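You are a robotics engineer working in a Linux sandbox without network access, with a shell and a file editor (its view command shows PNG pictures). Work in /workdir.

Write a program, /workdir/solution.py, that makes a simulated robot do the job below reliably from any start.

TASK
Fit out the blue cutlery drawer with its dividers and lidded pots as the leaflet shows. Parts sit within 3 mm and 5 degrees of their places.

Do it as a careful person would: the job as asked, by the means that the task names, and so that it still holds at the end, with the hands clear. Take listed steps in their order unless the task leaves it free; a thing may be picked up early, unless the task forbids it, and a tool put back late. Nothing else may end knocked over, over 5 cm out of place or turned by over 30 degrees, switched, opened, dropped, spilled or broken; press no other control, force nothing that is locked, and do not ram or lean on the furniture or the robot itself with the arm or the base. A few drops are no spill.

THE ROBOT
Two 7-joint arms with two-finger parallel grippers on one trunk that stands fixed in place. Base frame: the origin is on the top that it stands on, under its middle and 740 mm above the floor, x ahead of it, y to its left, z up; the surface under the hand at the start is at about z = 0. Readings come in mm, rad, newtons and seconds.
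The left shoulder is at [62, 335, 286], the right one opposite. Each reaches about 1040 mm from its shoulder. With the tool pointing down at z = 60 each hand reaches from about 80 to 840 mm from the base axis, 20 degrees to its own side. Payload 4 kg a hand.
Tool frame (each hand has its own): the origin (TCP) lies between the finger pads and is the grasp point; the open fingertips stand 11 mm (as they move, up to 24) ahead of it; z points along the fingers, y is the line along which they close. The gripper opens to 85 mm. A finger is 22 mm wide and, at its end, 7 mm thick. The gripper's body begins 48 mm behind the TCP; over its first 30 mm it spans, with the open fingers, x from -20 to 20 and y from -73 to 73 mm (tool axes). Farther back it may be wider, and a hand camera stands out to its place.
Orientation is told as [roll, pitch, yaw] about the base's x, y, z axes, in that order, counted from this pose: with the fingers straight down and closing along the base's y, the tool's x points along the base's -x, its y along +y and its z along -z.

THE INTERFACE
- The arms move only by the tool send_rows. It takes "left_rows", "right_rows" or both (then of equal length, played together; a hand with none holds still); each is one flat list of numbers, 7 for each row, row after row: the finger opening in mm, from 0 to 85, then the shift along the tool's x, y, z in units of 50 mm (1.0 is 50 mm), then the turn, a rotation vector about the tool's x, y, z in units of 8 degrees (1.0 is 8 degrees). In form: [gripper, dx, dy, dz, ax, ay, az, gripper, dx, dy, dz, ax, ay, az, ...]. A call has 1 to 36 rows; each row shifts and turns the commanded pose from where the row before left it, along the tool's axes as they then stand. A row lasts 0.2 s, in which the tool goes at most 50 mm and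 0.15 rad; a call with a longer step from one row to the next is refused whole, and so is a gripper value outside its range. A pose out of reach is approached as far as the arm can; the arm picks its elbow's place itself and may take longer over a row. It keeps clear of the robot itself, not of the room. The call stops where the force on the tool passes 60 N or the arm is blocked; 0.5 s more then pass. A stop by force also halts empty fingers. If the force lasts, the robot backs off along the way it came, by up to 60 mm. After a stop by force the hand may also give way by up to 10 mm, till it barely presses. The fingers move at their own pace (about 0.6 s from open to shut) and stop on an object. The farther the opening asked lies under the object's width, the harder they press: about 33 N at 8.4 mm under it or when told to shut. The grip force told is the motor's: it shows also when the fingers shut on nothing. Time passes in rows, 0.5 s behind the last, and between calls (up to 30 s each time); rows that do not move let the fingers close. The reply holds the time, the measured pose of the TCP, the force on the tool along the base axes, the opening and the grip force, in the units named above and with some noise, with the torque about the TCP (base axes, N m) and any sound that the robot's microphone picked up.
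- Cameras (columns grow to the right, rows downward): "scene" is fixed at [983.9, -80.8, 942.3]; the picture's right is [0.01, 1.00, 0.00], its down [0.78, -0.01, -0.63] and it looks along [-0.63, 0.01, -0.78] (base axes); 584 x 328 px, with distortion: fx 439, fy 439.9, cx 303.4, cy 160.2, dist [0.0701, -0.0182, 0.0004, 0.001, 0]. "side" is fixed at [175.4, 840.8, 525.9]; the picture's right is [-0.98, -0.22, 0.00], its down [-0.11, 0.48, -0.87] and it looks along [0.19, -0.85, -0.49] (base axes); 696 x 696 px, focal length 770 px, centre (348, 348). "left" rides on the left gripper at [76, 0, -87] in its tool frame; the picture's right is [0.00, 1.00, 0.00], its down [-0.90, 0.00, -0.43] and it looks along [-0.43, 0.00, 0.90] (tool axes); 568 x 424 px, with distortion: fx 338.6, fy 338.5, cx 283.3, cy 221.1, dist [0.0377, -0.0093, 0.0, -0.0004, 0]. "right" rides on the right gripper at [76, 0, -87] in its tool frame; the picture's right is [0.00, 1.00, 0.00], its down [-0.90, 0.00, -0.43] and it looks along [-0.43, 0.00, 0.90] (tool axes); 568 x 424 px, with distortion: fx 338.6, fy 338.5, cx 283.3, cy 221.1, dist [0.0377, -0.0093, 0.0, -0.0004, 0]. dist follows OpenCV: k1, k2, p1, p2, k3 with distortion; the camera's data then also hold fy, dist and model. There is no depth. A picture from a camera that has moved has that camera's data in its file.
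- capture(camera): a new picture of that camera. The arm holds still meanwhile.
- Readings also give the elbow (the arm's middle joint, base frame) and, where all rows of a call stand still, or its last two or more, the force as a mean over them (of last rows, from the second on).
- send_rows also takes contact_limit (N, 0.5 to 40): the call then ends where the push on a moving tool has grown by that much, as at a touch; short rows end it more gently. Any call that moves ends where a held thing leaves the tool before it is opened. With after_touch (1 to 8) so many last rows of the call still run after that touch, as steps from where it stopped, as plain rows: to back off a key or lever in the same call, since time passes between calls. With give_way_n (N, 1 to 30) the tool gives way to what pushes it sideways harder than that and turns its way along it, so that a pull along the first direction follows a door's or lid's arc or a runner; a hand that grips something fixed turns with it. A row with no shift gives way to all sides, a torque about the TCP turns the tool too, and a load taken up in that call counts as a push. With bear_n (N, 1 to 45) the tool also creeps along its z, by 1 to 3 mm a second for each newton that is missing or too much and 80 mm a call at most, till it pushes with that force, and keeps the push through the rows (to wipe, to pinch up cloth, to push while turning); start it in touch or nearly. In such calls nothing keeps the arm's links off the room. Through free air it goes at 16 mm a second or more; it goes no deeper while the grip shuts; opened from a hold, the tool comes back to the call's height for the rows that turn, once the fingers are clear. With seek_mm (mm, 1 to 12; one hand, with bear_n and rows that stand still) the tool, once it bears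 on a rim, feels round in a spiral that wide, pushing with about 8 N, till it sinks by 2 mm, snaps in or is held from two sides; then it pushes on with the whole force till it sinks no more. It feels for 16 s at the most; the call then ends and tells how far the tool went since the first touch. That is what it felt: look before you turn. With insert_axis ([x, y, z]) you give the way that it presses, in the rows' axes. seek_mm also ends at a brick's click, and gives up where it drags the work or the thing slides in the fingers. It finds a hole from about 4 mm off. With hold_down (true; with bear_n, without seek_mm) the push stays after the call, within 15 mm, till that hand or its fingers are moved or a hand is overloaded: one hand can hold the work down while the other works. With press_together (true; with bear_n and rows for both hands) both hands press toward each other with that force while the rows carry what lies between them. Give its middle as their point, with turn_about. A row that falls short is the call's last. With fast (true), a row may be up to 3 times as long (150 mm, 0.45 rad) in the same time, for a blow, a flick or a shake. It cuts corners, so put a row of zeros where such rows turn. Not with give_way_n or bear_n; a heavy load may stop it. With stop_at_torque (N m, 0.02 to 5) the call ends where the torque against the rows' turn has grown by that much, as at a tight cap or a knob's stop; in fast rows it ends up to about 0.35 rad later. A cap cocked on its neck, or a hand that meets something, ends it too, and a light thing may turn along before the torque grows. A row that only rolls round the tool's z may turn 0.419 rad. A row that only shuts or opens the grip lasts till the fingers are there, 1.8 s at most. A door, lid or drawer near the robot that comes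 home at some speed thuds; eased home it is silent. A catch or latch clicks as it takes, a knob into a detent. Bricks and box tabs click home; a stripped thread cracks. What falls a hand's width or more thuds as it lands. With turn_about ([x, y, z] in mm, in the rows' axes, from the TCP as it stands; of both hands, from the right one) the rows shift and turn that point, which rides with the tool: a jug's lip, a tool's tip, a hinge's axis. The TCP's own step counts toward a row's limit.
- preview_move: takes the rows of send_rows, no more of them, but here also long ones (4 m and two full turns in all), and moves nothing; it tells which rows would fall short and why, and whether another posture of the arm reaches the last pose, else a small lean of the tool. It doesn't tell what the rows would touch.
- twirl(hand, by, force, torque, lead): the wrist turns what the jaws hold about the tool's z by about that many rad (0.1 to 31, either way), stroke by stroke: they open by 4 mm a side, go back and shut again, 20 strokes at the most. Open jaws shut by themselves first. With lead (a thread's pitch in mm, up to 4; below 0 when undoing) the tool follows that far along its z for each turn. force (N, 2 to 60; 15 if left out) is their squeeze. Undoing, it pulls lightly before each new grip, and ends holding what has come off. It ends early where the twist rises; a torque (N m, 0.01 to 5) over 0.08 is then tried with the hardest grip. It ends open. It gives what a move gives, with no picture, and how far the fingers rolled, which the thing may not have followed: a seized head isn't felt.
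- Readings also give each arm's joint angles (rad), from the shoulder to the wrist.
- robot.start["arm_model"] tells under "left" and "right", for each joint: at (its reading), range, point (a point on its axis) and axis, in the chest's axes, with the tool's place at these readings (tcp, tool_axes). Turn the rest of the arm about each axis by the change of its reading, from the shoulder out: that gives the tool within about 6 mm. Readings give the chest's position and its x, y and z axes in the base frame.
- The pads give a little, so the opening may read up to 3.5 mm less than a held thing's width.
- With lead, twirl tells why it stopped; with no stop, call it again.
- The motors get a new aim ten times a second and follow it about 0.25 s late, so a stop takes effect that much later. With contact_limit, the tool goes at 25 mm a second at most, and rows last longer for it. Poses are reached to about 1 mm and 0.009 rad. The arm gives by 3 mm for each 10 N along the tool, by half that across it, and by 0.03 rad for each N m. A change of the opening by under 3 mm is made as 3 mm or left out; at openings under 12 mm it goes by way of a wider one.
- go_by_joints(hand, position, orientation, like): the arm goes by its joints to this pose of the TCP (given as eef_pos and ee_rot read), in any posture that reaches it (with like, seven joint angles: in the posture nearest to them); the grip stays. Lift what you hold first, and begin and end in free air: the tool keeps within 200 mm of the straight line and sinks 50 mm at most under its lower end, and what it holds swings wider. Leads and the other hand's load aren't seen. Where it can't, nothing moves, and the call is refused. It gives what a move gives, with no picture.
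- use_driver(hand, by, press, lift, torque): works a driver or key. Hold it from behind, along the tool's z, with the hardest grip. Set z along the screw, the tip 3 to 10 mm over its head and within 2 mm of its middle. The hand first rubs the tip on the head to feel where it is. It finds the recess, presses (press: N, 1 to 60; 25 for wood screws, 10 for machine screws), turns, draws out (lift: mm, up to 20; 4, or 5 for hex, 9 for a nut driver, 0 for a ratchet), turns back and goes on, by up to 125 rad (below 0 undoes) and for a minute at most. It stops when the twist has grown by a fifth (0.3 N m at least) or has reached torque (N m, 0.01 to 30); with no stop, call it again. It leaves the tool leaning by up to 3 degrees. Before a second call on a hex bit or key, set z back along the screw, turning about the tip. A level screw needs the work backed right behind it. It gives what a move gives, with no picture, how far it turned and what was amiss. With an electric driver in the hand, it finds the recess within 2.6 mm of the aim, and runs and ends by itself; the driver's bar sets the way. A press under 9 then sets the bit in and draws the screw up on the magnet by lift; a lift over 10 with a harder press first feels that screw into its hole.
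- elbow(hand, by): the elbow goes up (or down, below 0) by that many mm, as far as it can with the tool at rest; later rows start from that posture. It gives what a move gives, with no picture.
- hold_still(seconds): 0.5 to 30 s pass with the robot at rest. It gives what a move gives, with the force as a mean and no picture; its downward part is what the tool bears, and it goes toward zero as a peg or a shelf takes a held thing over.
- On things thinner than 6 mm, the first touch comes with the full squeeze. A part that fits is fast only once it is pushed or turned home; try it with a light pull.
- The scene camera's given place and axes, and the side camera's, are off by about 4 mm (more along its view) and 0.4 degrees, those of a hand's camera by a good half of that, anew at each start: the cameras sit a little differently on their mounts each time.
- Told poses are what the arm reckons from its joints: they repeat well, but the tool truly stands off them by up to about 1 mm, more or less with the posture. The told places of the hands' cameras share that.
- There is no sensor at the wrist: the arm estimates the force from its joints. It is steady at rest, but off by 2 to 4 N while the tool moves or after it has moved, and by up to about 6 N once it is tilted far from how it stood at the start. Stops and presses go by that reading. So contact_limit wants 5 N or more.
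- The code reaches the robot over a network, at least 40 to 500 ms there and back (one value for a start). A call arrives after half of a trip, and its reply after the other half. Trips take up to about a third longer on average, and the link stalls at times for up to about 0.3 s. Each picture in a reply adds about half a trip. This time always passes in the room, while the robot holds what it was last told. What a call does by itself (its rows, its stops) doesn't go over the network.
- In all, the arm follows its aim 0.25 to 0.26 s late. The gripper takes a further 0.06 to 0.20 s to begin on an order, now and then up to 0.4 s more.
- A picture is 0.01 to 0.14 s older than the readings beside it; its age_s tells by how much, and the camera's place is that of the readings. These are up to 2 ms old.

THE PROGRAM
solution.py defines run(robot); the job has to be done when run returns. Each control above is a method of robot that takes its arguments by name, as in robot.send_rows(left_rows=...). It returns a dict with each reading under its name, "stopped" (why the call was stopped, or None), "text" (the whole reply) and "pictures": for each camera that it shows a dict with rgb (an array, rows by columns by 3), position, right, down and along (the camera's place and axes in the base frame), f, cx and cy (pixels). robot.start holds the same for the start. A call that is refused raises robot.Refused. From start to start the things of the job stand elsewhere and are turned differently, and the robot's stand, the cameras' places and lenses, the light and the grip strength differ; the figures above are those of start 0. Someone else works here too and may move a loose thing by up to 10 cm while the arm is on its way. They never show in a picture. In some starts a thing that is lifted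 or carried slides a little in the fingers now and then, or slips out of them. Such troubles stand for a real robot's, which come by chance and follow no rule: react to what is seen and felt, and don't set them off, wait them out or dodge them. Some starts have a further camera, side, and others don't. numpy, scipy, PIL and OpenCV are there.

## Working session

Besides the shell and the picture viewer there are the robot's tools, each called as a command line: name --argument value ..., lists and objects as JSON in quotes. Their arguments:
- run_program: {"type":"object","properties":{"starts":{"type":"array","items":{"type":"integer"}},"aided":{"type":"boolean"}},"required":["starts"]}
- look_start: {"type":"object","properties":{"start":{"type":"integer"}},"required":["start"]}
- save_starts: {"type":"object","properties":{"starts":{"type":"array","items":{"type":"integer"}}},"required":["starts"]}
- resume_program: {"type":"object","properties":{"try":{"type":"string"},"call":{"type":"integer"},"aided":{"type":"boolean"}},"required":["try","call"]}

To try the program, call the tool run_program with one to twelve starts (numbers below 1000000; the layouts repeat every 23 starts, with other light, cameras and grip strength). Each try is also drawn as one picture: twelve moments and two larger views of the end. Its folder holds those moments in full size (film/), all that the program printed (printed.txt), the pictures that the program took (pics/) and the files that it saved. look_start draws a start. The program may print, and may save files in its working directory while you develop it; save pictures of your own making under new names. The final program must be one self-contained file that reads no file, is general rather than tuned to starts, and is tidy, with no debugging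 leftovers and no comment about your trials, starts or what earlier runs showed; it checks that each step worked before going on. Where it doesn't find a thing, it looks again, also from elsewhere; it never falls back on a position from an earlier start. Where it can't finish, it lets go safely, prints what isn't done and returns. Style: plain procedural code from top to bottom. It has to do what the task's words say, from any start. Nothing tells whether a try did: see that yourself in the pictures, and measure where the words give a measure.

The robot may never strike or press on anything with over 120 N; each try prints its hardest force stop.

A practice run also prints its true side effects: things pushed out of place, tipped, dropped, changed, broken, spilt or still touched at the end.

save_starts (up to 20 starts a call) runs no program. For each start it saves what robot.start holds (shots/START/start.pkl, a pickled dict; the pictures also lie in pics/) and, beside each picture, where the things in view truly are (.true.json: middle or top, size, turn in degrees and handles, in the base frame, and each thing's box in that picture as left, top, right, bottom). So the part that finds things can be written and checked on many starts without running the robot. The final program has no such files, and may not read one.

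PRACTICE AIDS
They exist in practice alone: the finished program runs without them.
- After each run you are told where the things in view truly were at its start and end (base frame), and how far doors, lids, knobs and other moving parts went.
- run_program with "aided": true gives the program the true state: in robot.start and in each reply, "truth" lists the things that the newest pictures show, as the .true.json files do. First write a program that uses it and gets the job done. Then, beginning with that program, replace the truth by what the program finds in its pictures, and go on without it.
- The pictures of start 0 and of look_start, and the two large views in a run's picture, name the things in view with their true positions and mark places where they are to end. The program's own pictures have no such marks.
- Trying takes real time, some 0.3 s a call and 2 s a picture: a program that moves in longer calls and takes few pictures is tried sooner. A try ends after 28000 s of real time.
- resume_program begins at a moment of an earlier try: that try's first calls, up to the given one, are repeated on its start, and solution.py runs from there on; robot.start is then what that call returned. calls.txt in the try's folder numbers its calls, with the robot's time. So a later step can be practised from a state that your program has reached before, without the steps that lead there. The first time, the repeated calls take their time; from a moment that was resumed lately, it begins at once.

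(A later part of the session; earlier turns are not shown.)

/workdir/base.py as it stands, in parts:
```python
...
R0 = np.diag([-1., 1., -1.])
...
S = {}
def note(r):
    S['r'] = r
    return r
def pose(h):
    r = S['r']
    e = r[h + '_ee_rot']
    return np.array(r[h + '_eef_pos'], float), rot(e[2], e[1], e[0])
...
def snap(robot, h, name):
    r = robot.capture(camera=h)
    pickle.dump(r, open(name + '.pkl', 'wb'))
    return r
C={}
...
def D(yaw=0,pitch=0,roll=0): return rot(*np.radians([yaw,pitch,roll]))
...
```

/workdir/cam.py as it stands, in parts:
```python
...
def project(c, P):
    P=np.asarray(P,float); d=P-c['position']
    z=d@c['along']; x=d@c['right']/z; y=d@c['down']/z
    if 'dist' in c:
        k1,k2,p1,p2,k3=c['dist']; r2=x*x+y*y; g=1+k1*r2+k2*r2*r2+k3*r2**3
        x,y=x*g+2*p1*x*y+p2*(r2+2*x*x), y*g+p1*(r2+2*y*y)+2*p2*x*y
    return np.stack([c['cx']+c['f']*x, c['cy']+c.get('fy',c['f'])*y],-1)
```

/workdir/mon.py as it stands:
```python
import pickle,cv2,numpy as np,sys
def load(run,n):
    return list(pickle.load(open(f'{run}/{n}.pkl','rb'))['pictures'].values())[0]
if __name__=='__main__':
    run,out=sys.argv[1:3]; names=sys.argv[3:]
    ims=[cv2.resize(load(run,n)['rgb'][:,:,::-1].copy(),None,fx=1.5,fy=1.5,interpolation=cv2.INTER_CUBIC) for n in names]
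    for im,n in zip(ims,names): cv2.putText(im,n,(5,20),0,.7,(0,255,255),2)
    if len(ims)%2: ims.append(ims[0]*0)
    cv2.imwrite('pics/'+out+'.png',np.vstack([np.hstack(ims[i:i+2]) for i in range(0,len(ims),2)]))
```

View /workdir/pics/a.png

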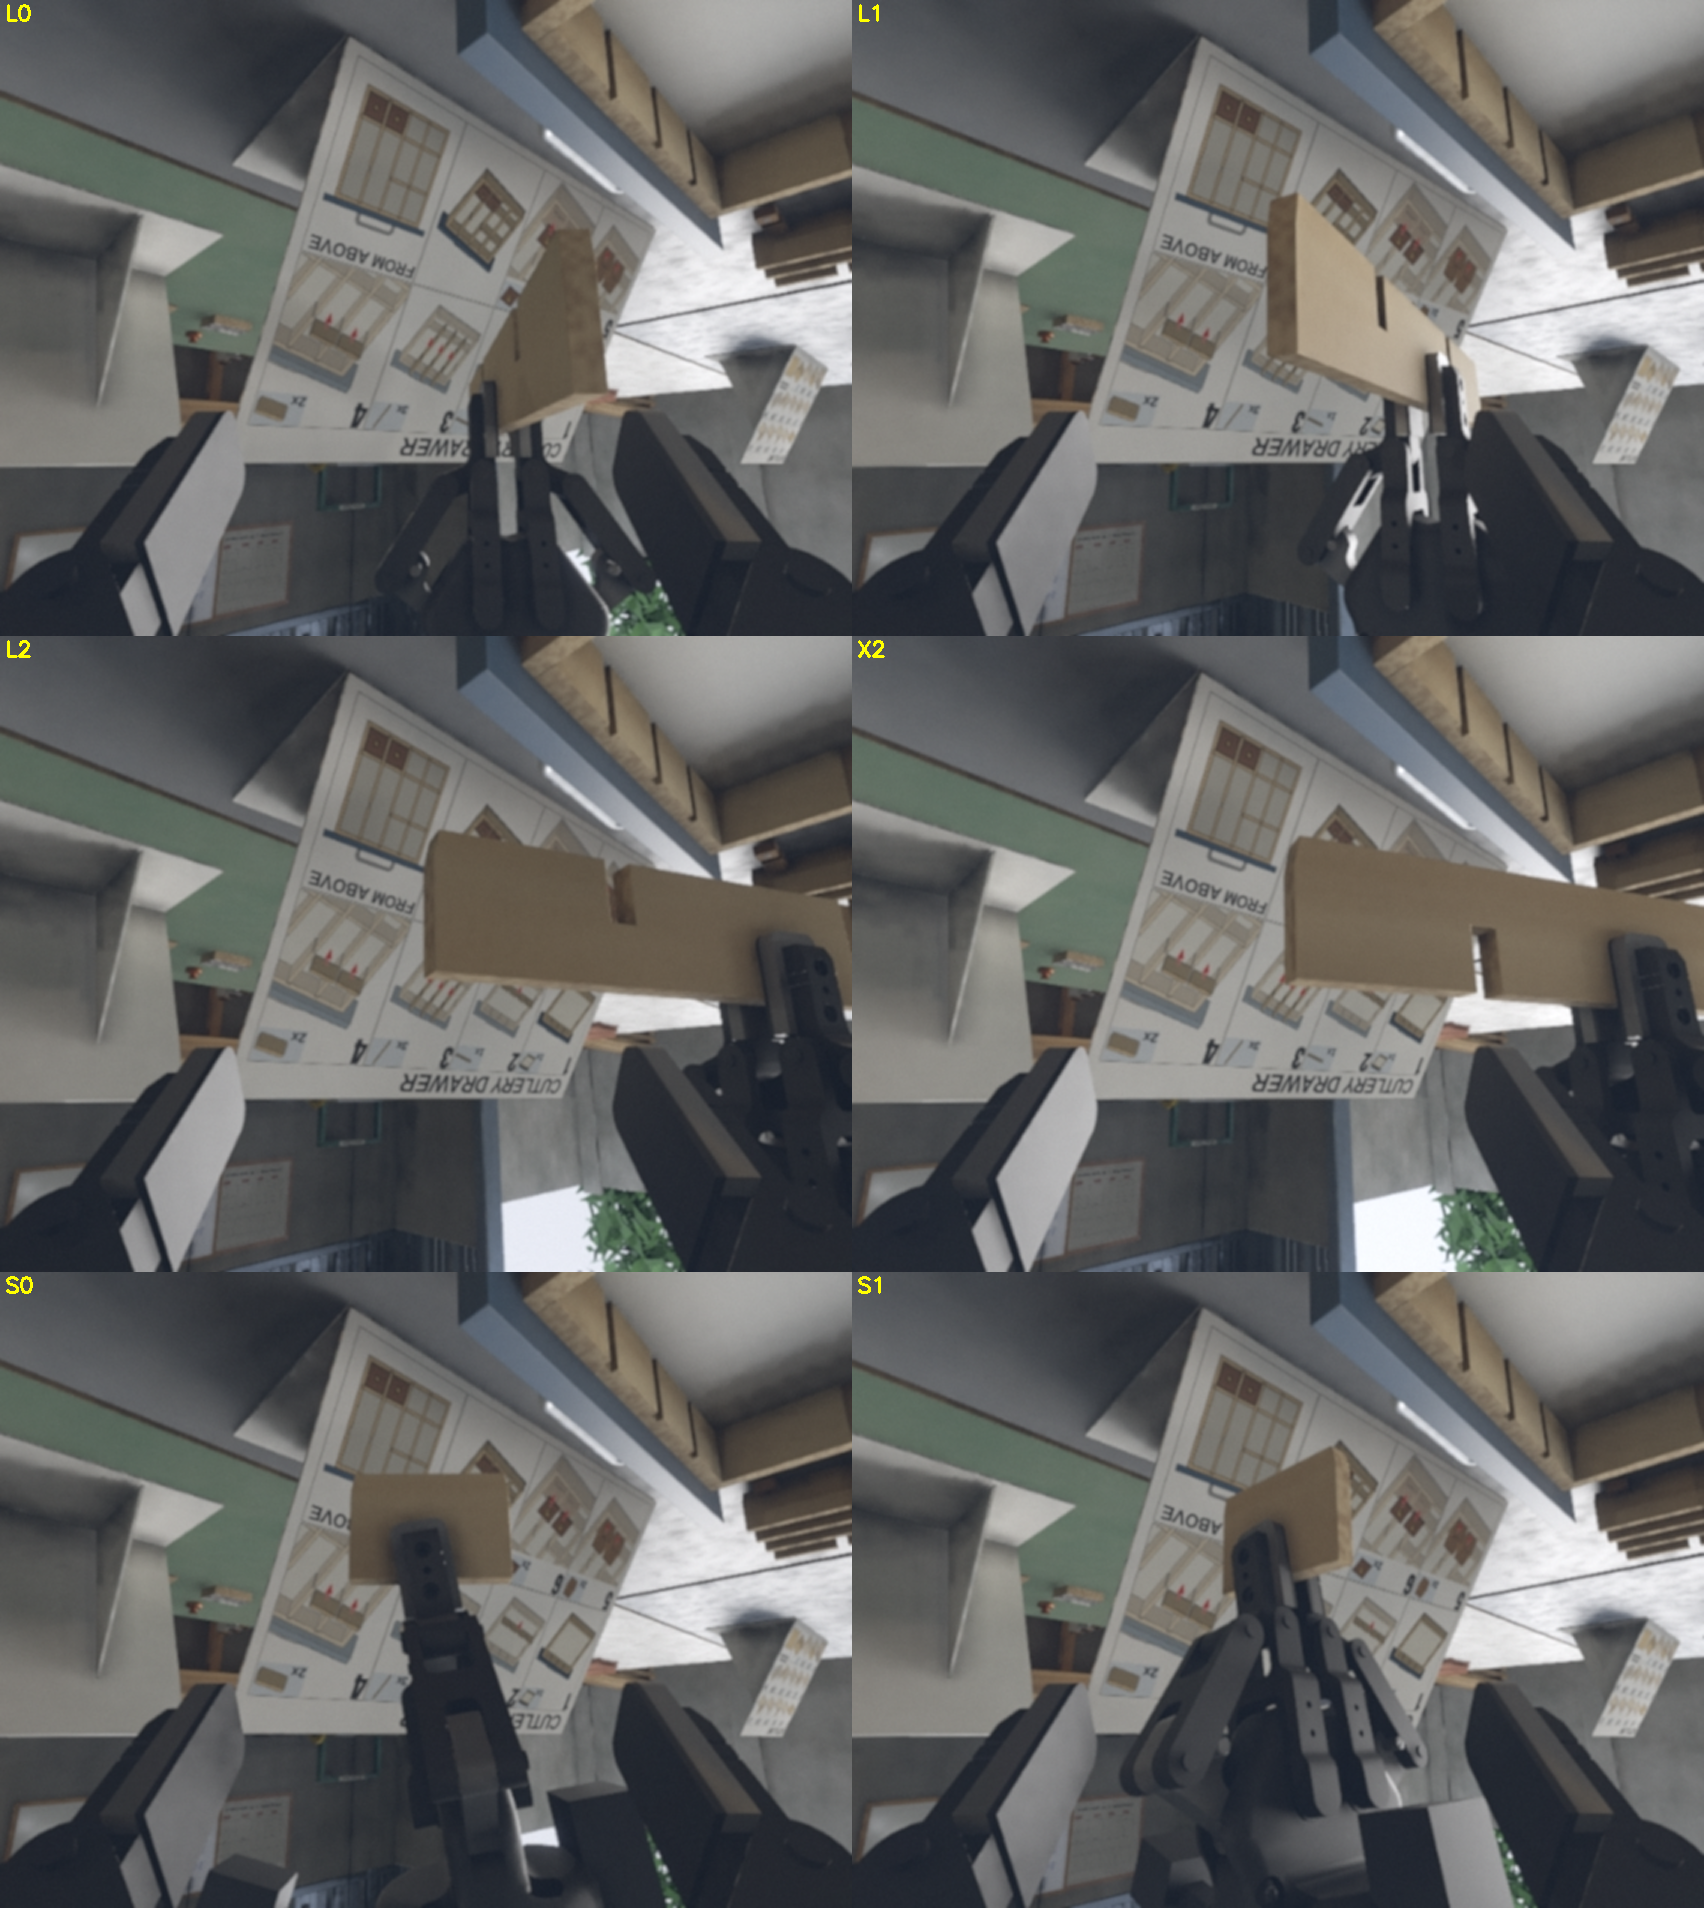

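View /workdir/pics/b.png

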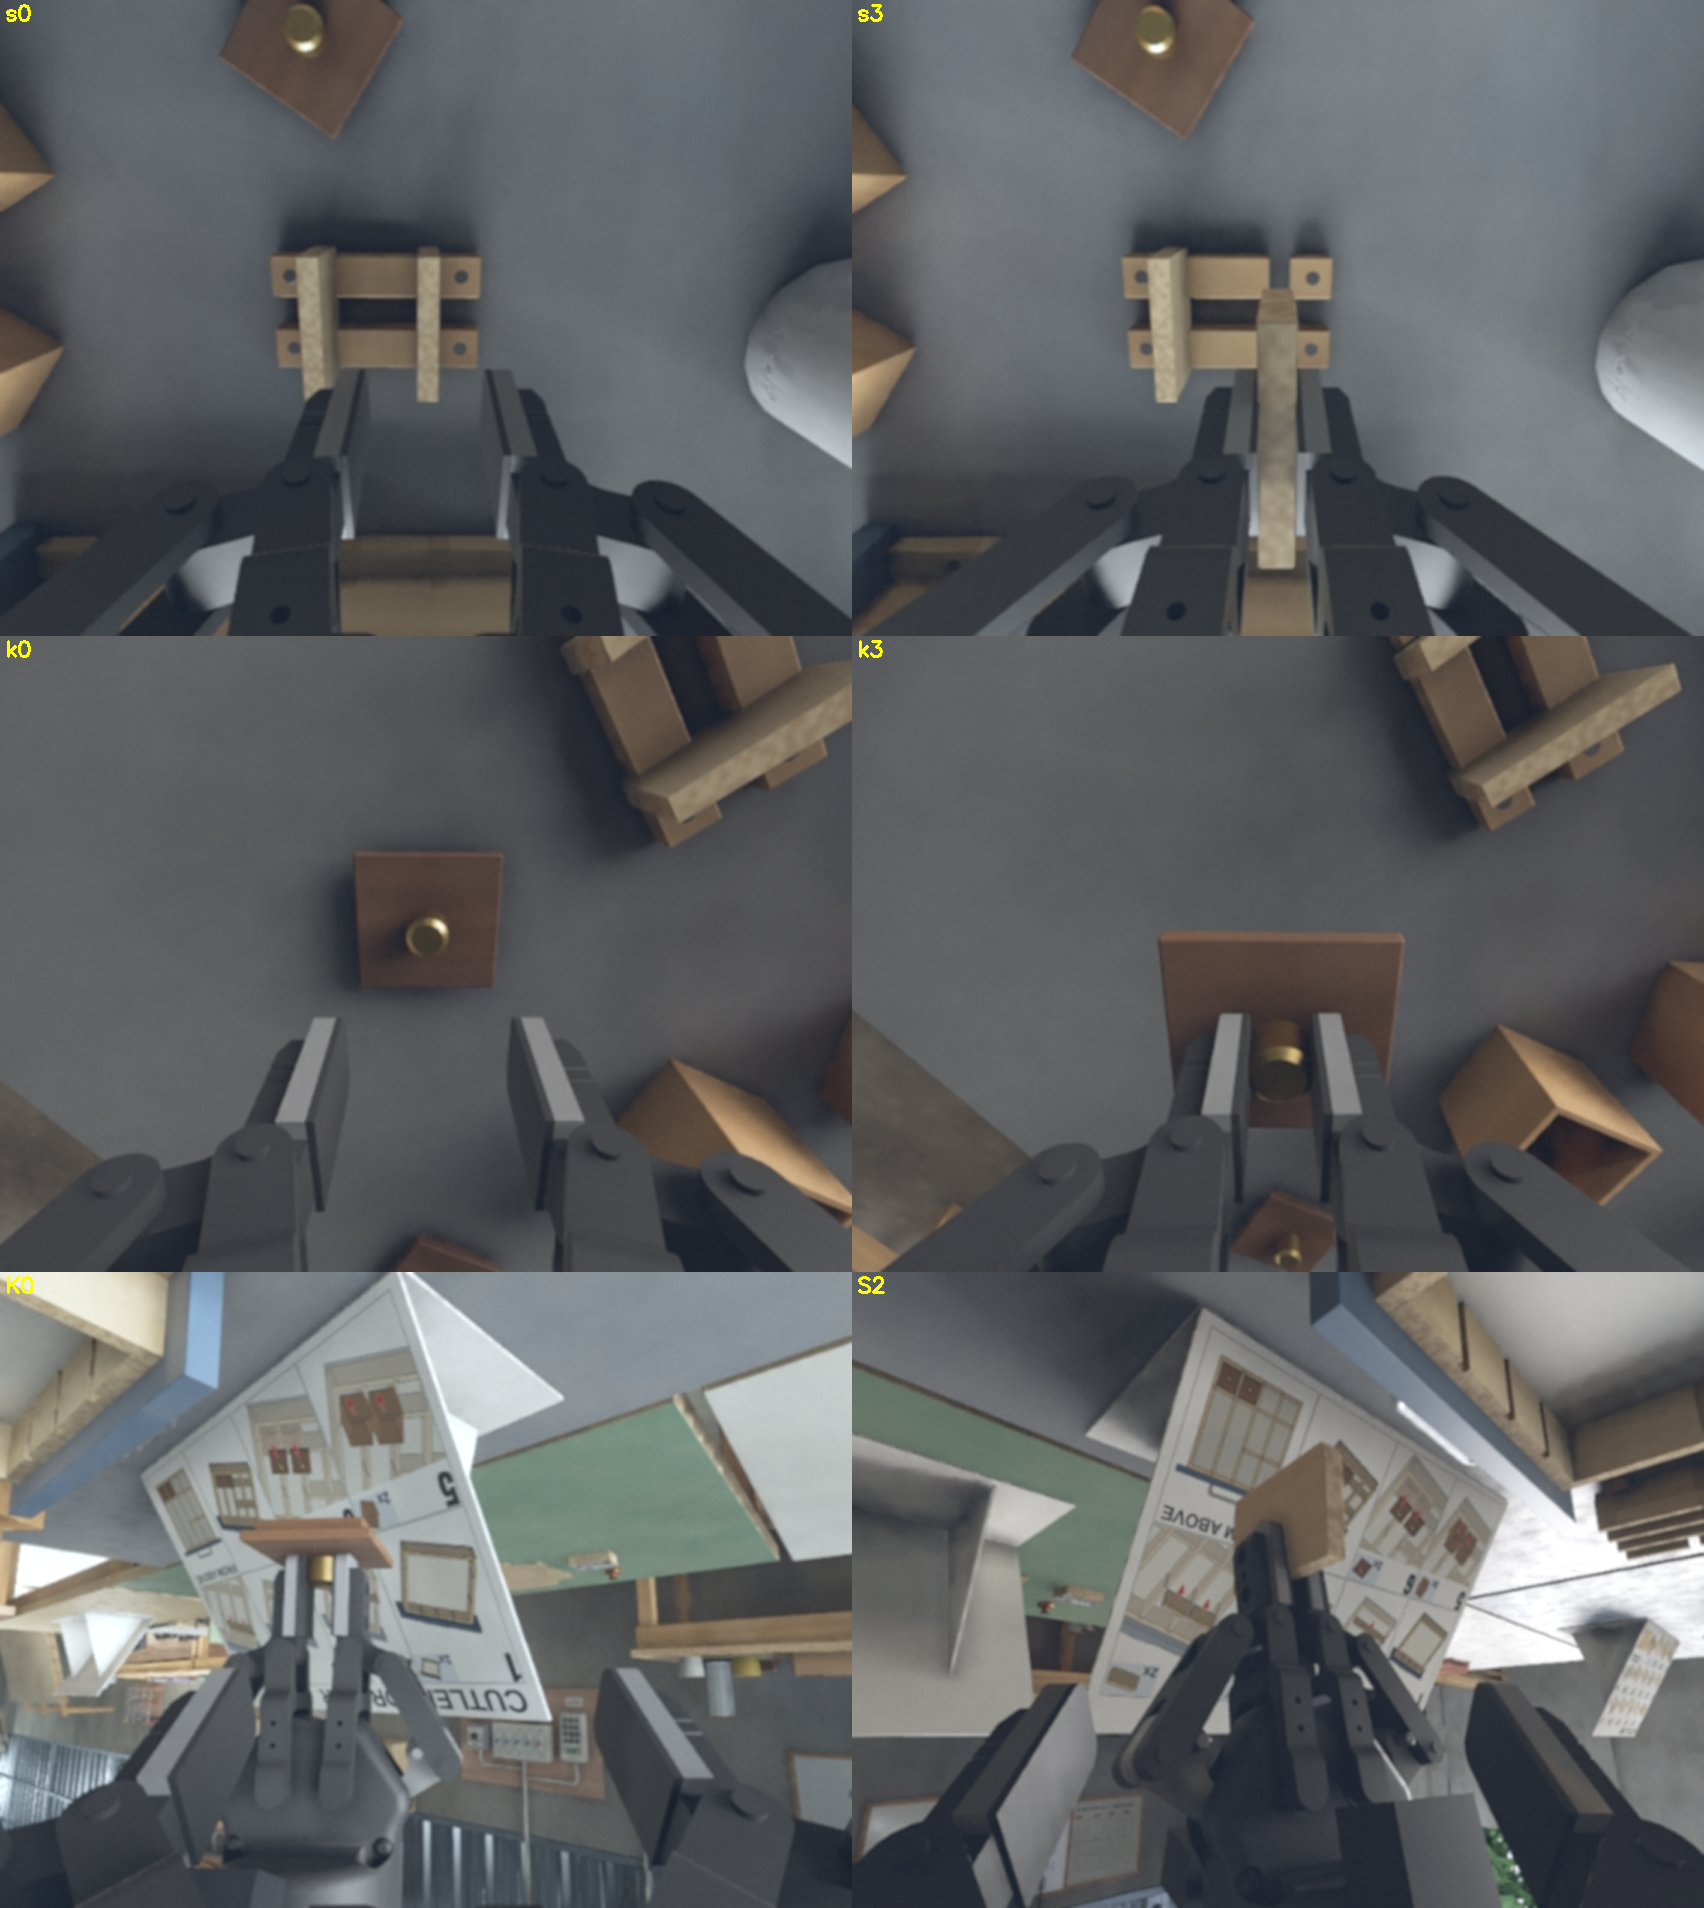

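```bash
cd /workdir; python3 -c "
from mon import *
def crop(n,x,y,w=110,h=130):
    im=load('runs/008_start1',n)['rgb'][:,:,::-1]
    return cv2.resize(im[y:y+h,x:x+w].copy(),None,fx=5,fy=5,interpolation=cv2.INTER_CUBIC)
cv2.imwrite('pics/a.png',np.vstack([np.hstack([crop('L0',320,145),crop('L1',260,120),crop('L2',270,110)]),np.hstack([crop('S0',232,110),crop('S1',240,100),crop('K0',157,130)])]))
"
```

```text
(no output)
```

View /workdir/pics/a.png

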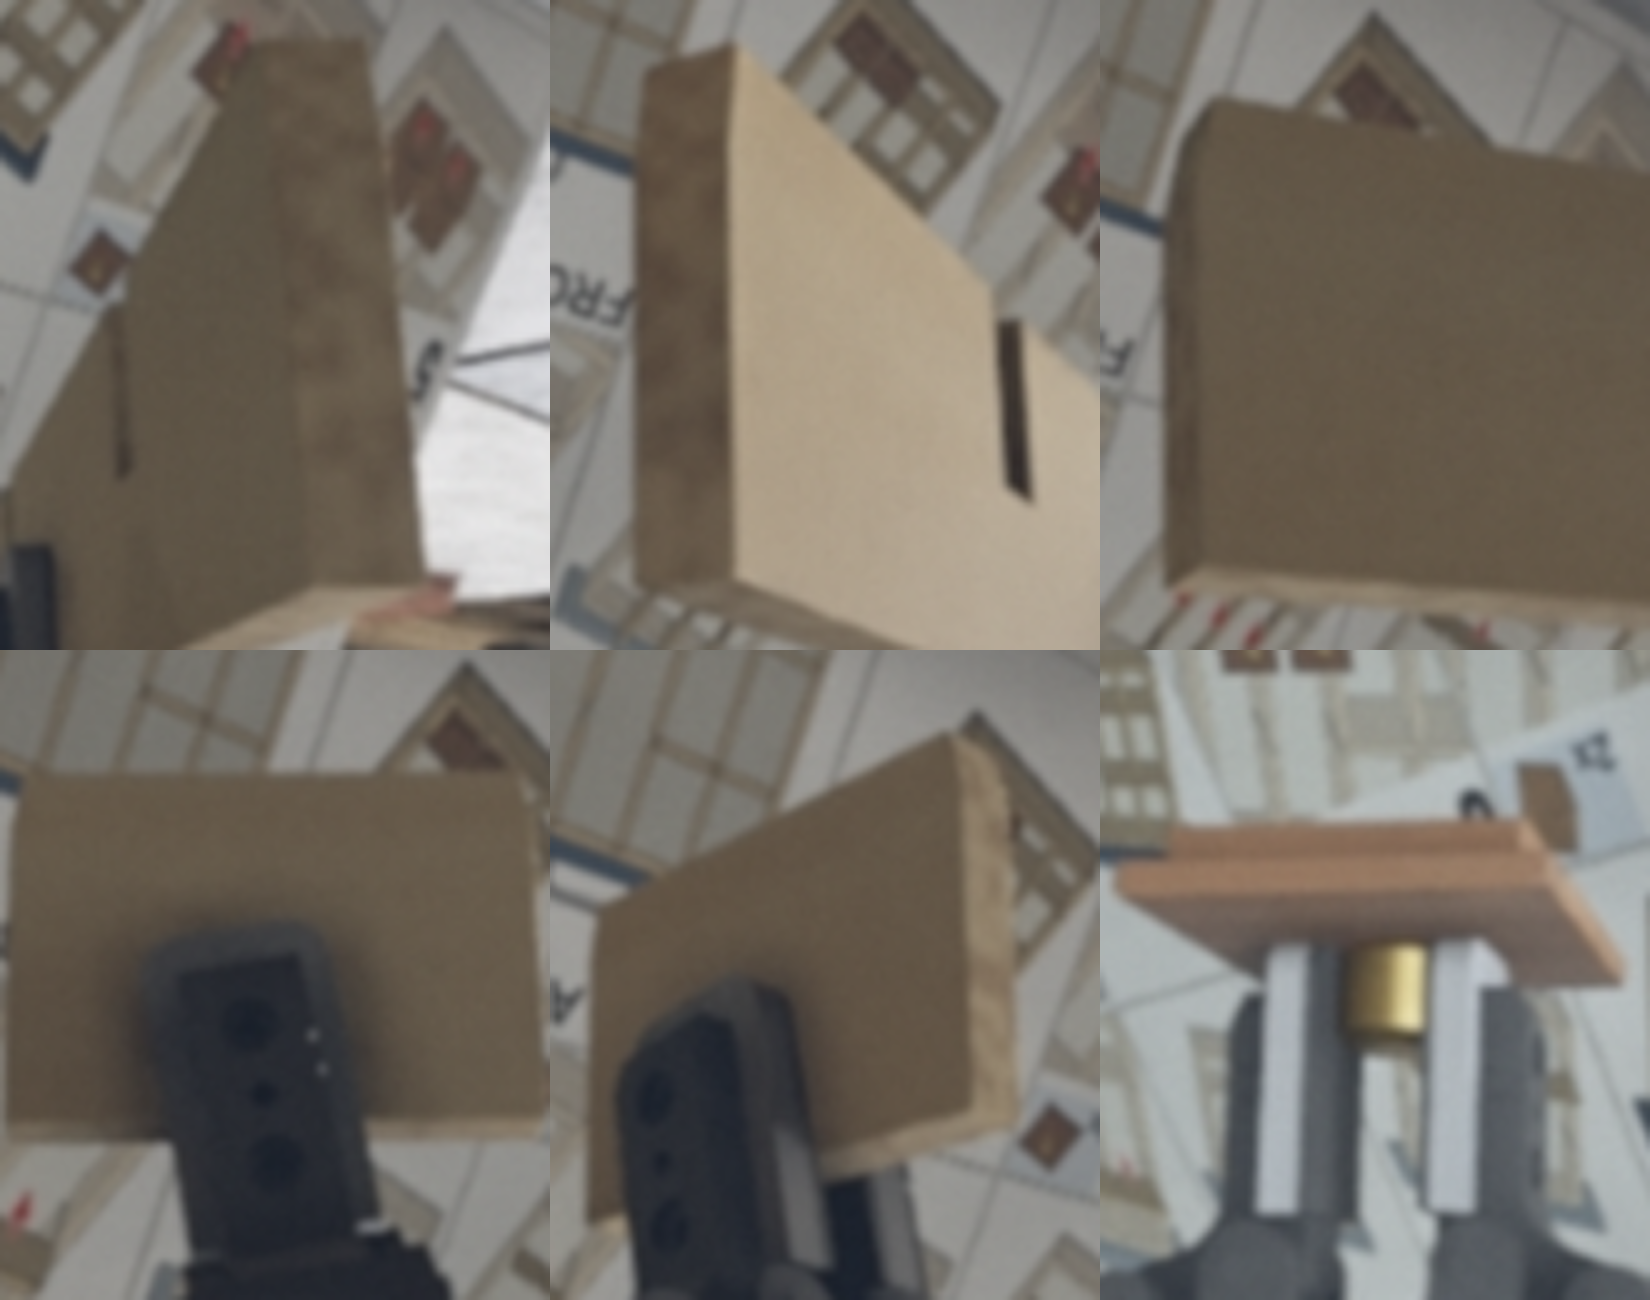

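```bash
cd /workdir; cat > rect.py <<'E'
from mon import *; from cam import *
def rect(c,z,x0,x1,y0,y1,s=.5):
    X,Y=np.meshgrid(np.arange(x0,x1,s),np.arange(y0,y1,s),indexing='ij')
    q=project(c,np.dstack([X,Y,X*0+z])).astype(np.float32)
    im=cv2.remap(c['rgb'][:,:,::-1].copy(),q[...,0],q[...,1],cv2.INTER_CUBIC)
    for x in range(int(np.ceil(x0/50)*50),int(x1),50): cv2.line(im,(0,int((x-x0)/s)),(im.shape[1],int((x-x0)/s)),(0,255,0),1);cv2.putText(im,str(x),(0,int((x-x0)/s)),0,.4,(0,255,255))
    for y in range(int(np.ceil(y0/50)*50),int(y1),50): cv2.line(im,(int((y-y0)/s),0),(int((y-y0)/s),im.shape[0]),(0,255,0),1);cv2.putText(im,str(y),(int((y-y0)/s),12),0,.4,(0,255,255))
    return im
if __name__=='__main__':
    cv2.imwrite('pics/a.png',np.hstack([rect(load('runs/005_start1',n),55,170,540,-240,140,.45) for n in ['d0','d2']]))
E
python3 rect.py
```

```text
(no output)
```

View /workdir/pics/a.png

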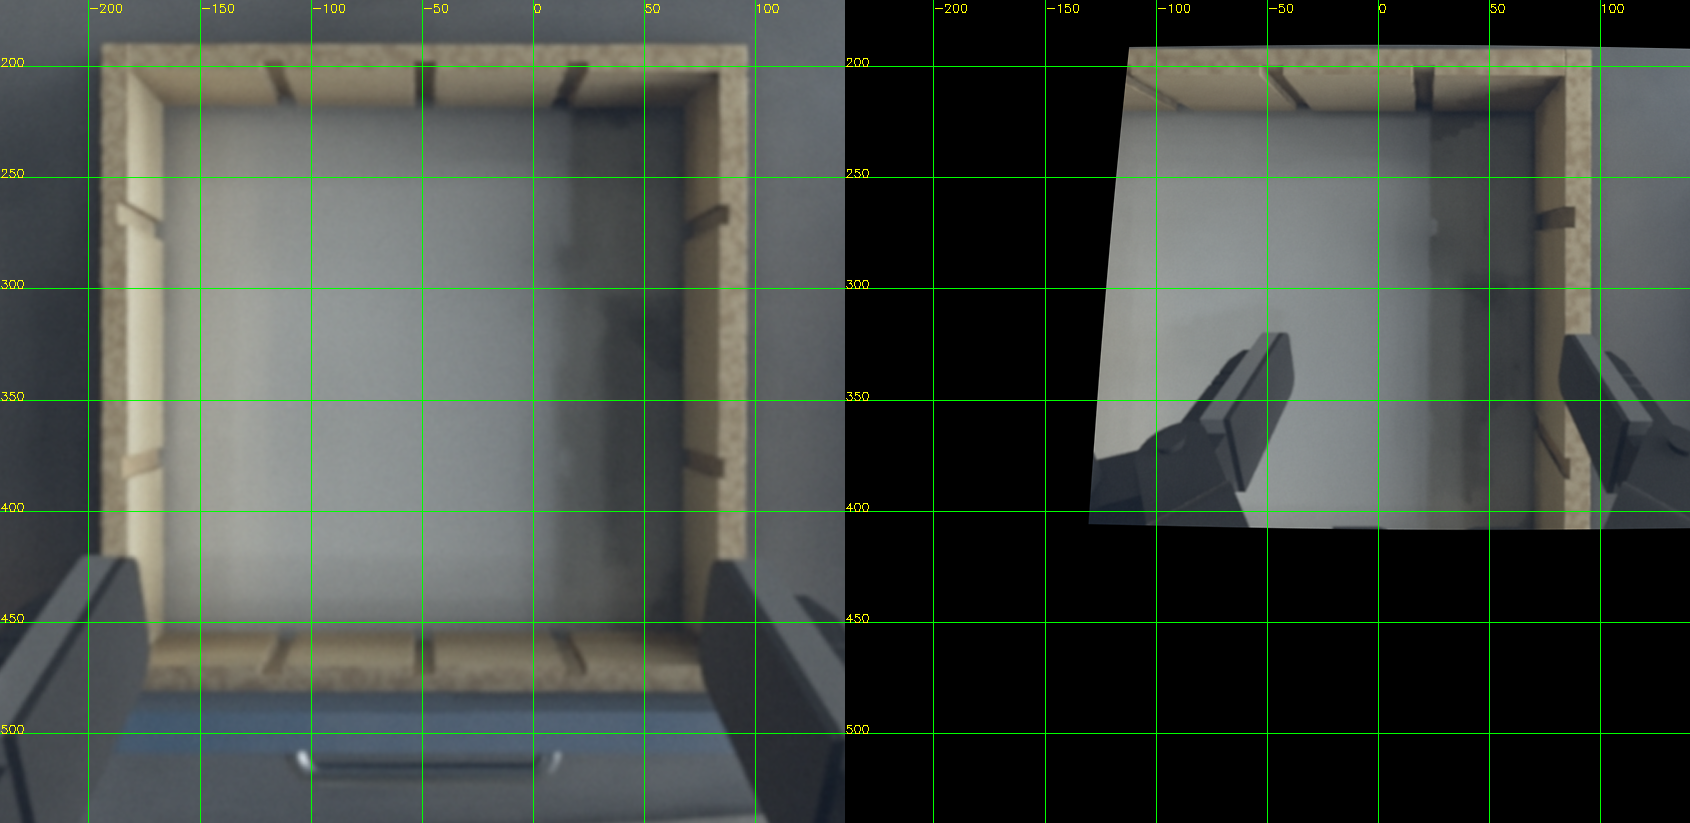

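```bash
cd /workdir; cat > plan.py <<'E'
def rv(w):
    a=np.linalg.norm(w)
    if a<1e-12: return np.eye(3)
    k=w/a;K=np.array([[0,-k[2],k[1]],[k[2],0,-k[0]],[-k[1],k[0],0]])
    return np.eye(3)+np.sin(a)*K+(1-np.cos(a))*K@K
def fk(m,q):
    R=np.eye(3);t=np.array([0,0,285.8]);P=[];A=[]
    for i in range(7):
        p=np.array(m['point'][i]);a=np.array(m['axis'][i]);a=a/np.linalg.norm(a)
        P.append(R@p+t);A.append(R@a)
        Q=rv(a*(q[i]-m['at'][i])); t=t+R@(p-Q@p);R=R@Q
    return R@np.array(m['tcp'])+t,R@np.array(m['tool_axes']).T,np.array(P),np.array(A)
def posture(m,p,R,j3=0.):
    up=np.sign(m['axis'][0][2])
    w=p-310*R[:,2]-np.array(m['point'][0]); az=np.arctan2(w[1],w[0]); yaw=np.arctan2(R[1,0],R[0,0])
    q=np.array([up*az,.6,j3,1.6,0,1.,up*((yaw-az+np.pi)%(2*np.pi)-np.pi)])
    for k in range(60):
        p0,R_,P,A=fk(m,q)
        e=np.r_[(p-p0)/300,Rot.from_matrix(R@R_.T).as_rotvec()]
        if np.linalg.norm(e)<1e-4: break
        J=np.vstack([np.cross(A,p0-P).T/300,A.T]);J[:,2]=0
        dq=J.T@np.linalg.solve(J@J.T+1e-3*np.eye(6),e)
        q=q+dq*min(1,.4/np.abs(dq).max())
    return q,np.linalg.norm(e)
def jgo(robot,h,p,R,j3=0.):
    p=np.array(p,float)
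    q,e=posture(robot.start['arm_model'][h],p,R,j3)
    t0=S['r']['clock']
    try:
        r=note(robot.go_by_joints(hand=h,position=[float(v) for v in p],orientation=[float(v) for v in Rot.from_matrix(R@R0).as_euler('xyz')],like=[float(v) for v in q]))
    except robot.Refused as ex:
        print('REFUSED',h,p,ex); return
    p1,R1=pose(h);C[h]=(p,R)
    print('jgo',h,np.round(p),'dt',round(r['clock']-t0,1),'err',np.round(p1-p,1),np.round(Rot.from_matrix(R1@R.T).as_rotvec()*1000,0),r['stopped'],np.round(q,2),round(e,4),np.round(r[h+'_joint angles'],2))
    return r
E
cat base.py plan.py > solution.py; cat >> solution.py <<'E'
def run(robot):
    note(robot.start)
    for h in ['left','right']: C[h]=pose(h)
    t=[t for t in robot.start['truth'] if t['name']=='cutlery drawer'][0]
    c=np.array([t['centre'][0]-26,t['centre'][1],0.]); print(c)
    r=jgo(robot,'right',[380,-450,330],D(180)); print(r['text'])
    for h,yaws in [('left',[180,90,0,270]),('right',[180,270,360,90])]:
        k=0
        for z,ys in [(330,yaws),(190,yaws[::-1])]:
            for yaw in ys:
                jgo(robot,h,c+[0,0,z],D(yaw)); snap(robot,h,f'{h}{k}');k+=1
        for dx,dy,yaw in [(-70,-70,180),(70,-70,yaws[1]),(70,70,180),(-70,70,yaws[1])]:
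            jgo(robot,h,c+[dx,dy,140],D(yaw,15)); snap(robot,h,f'{h}{k}');k+=1
        jgo(robot,h,c+[0,0,330],D(180,15)); snap(robot,h,f'{h}{k}');k+=1
        if h=='left':
            for yaw,z,pitch in [(180,330,10),(180,200,0),(90,200,0),(180,140,0)]:
                jgo(robot,h,c+[20,378,z],D(yaw,pitch)); snap(robot,h,f'{h}{k}');k+=1
            jgo(robot,h,[380,400,330],D(180))
        else:
            for p,yaw,pitch in [([400,-450,380],180,15),([380,-300,380],180,0),([320,-520,380],180,0),([400,-450,200],180,0),([330,-480,200],270,0),([420,-300,200],180,0)]:
                jgo(robot,h,p,D(yaw,pitch)); snap(robot,h,f'{h}{k}');k+=1
E
```

```text
(no output)
```

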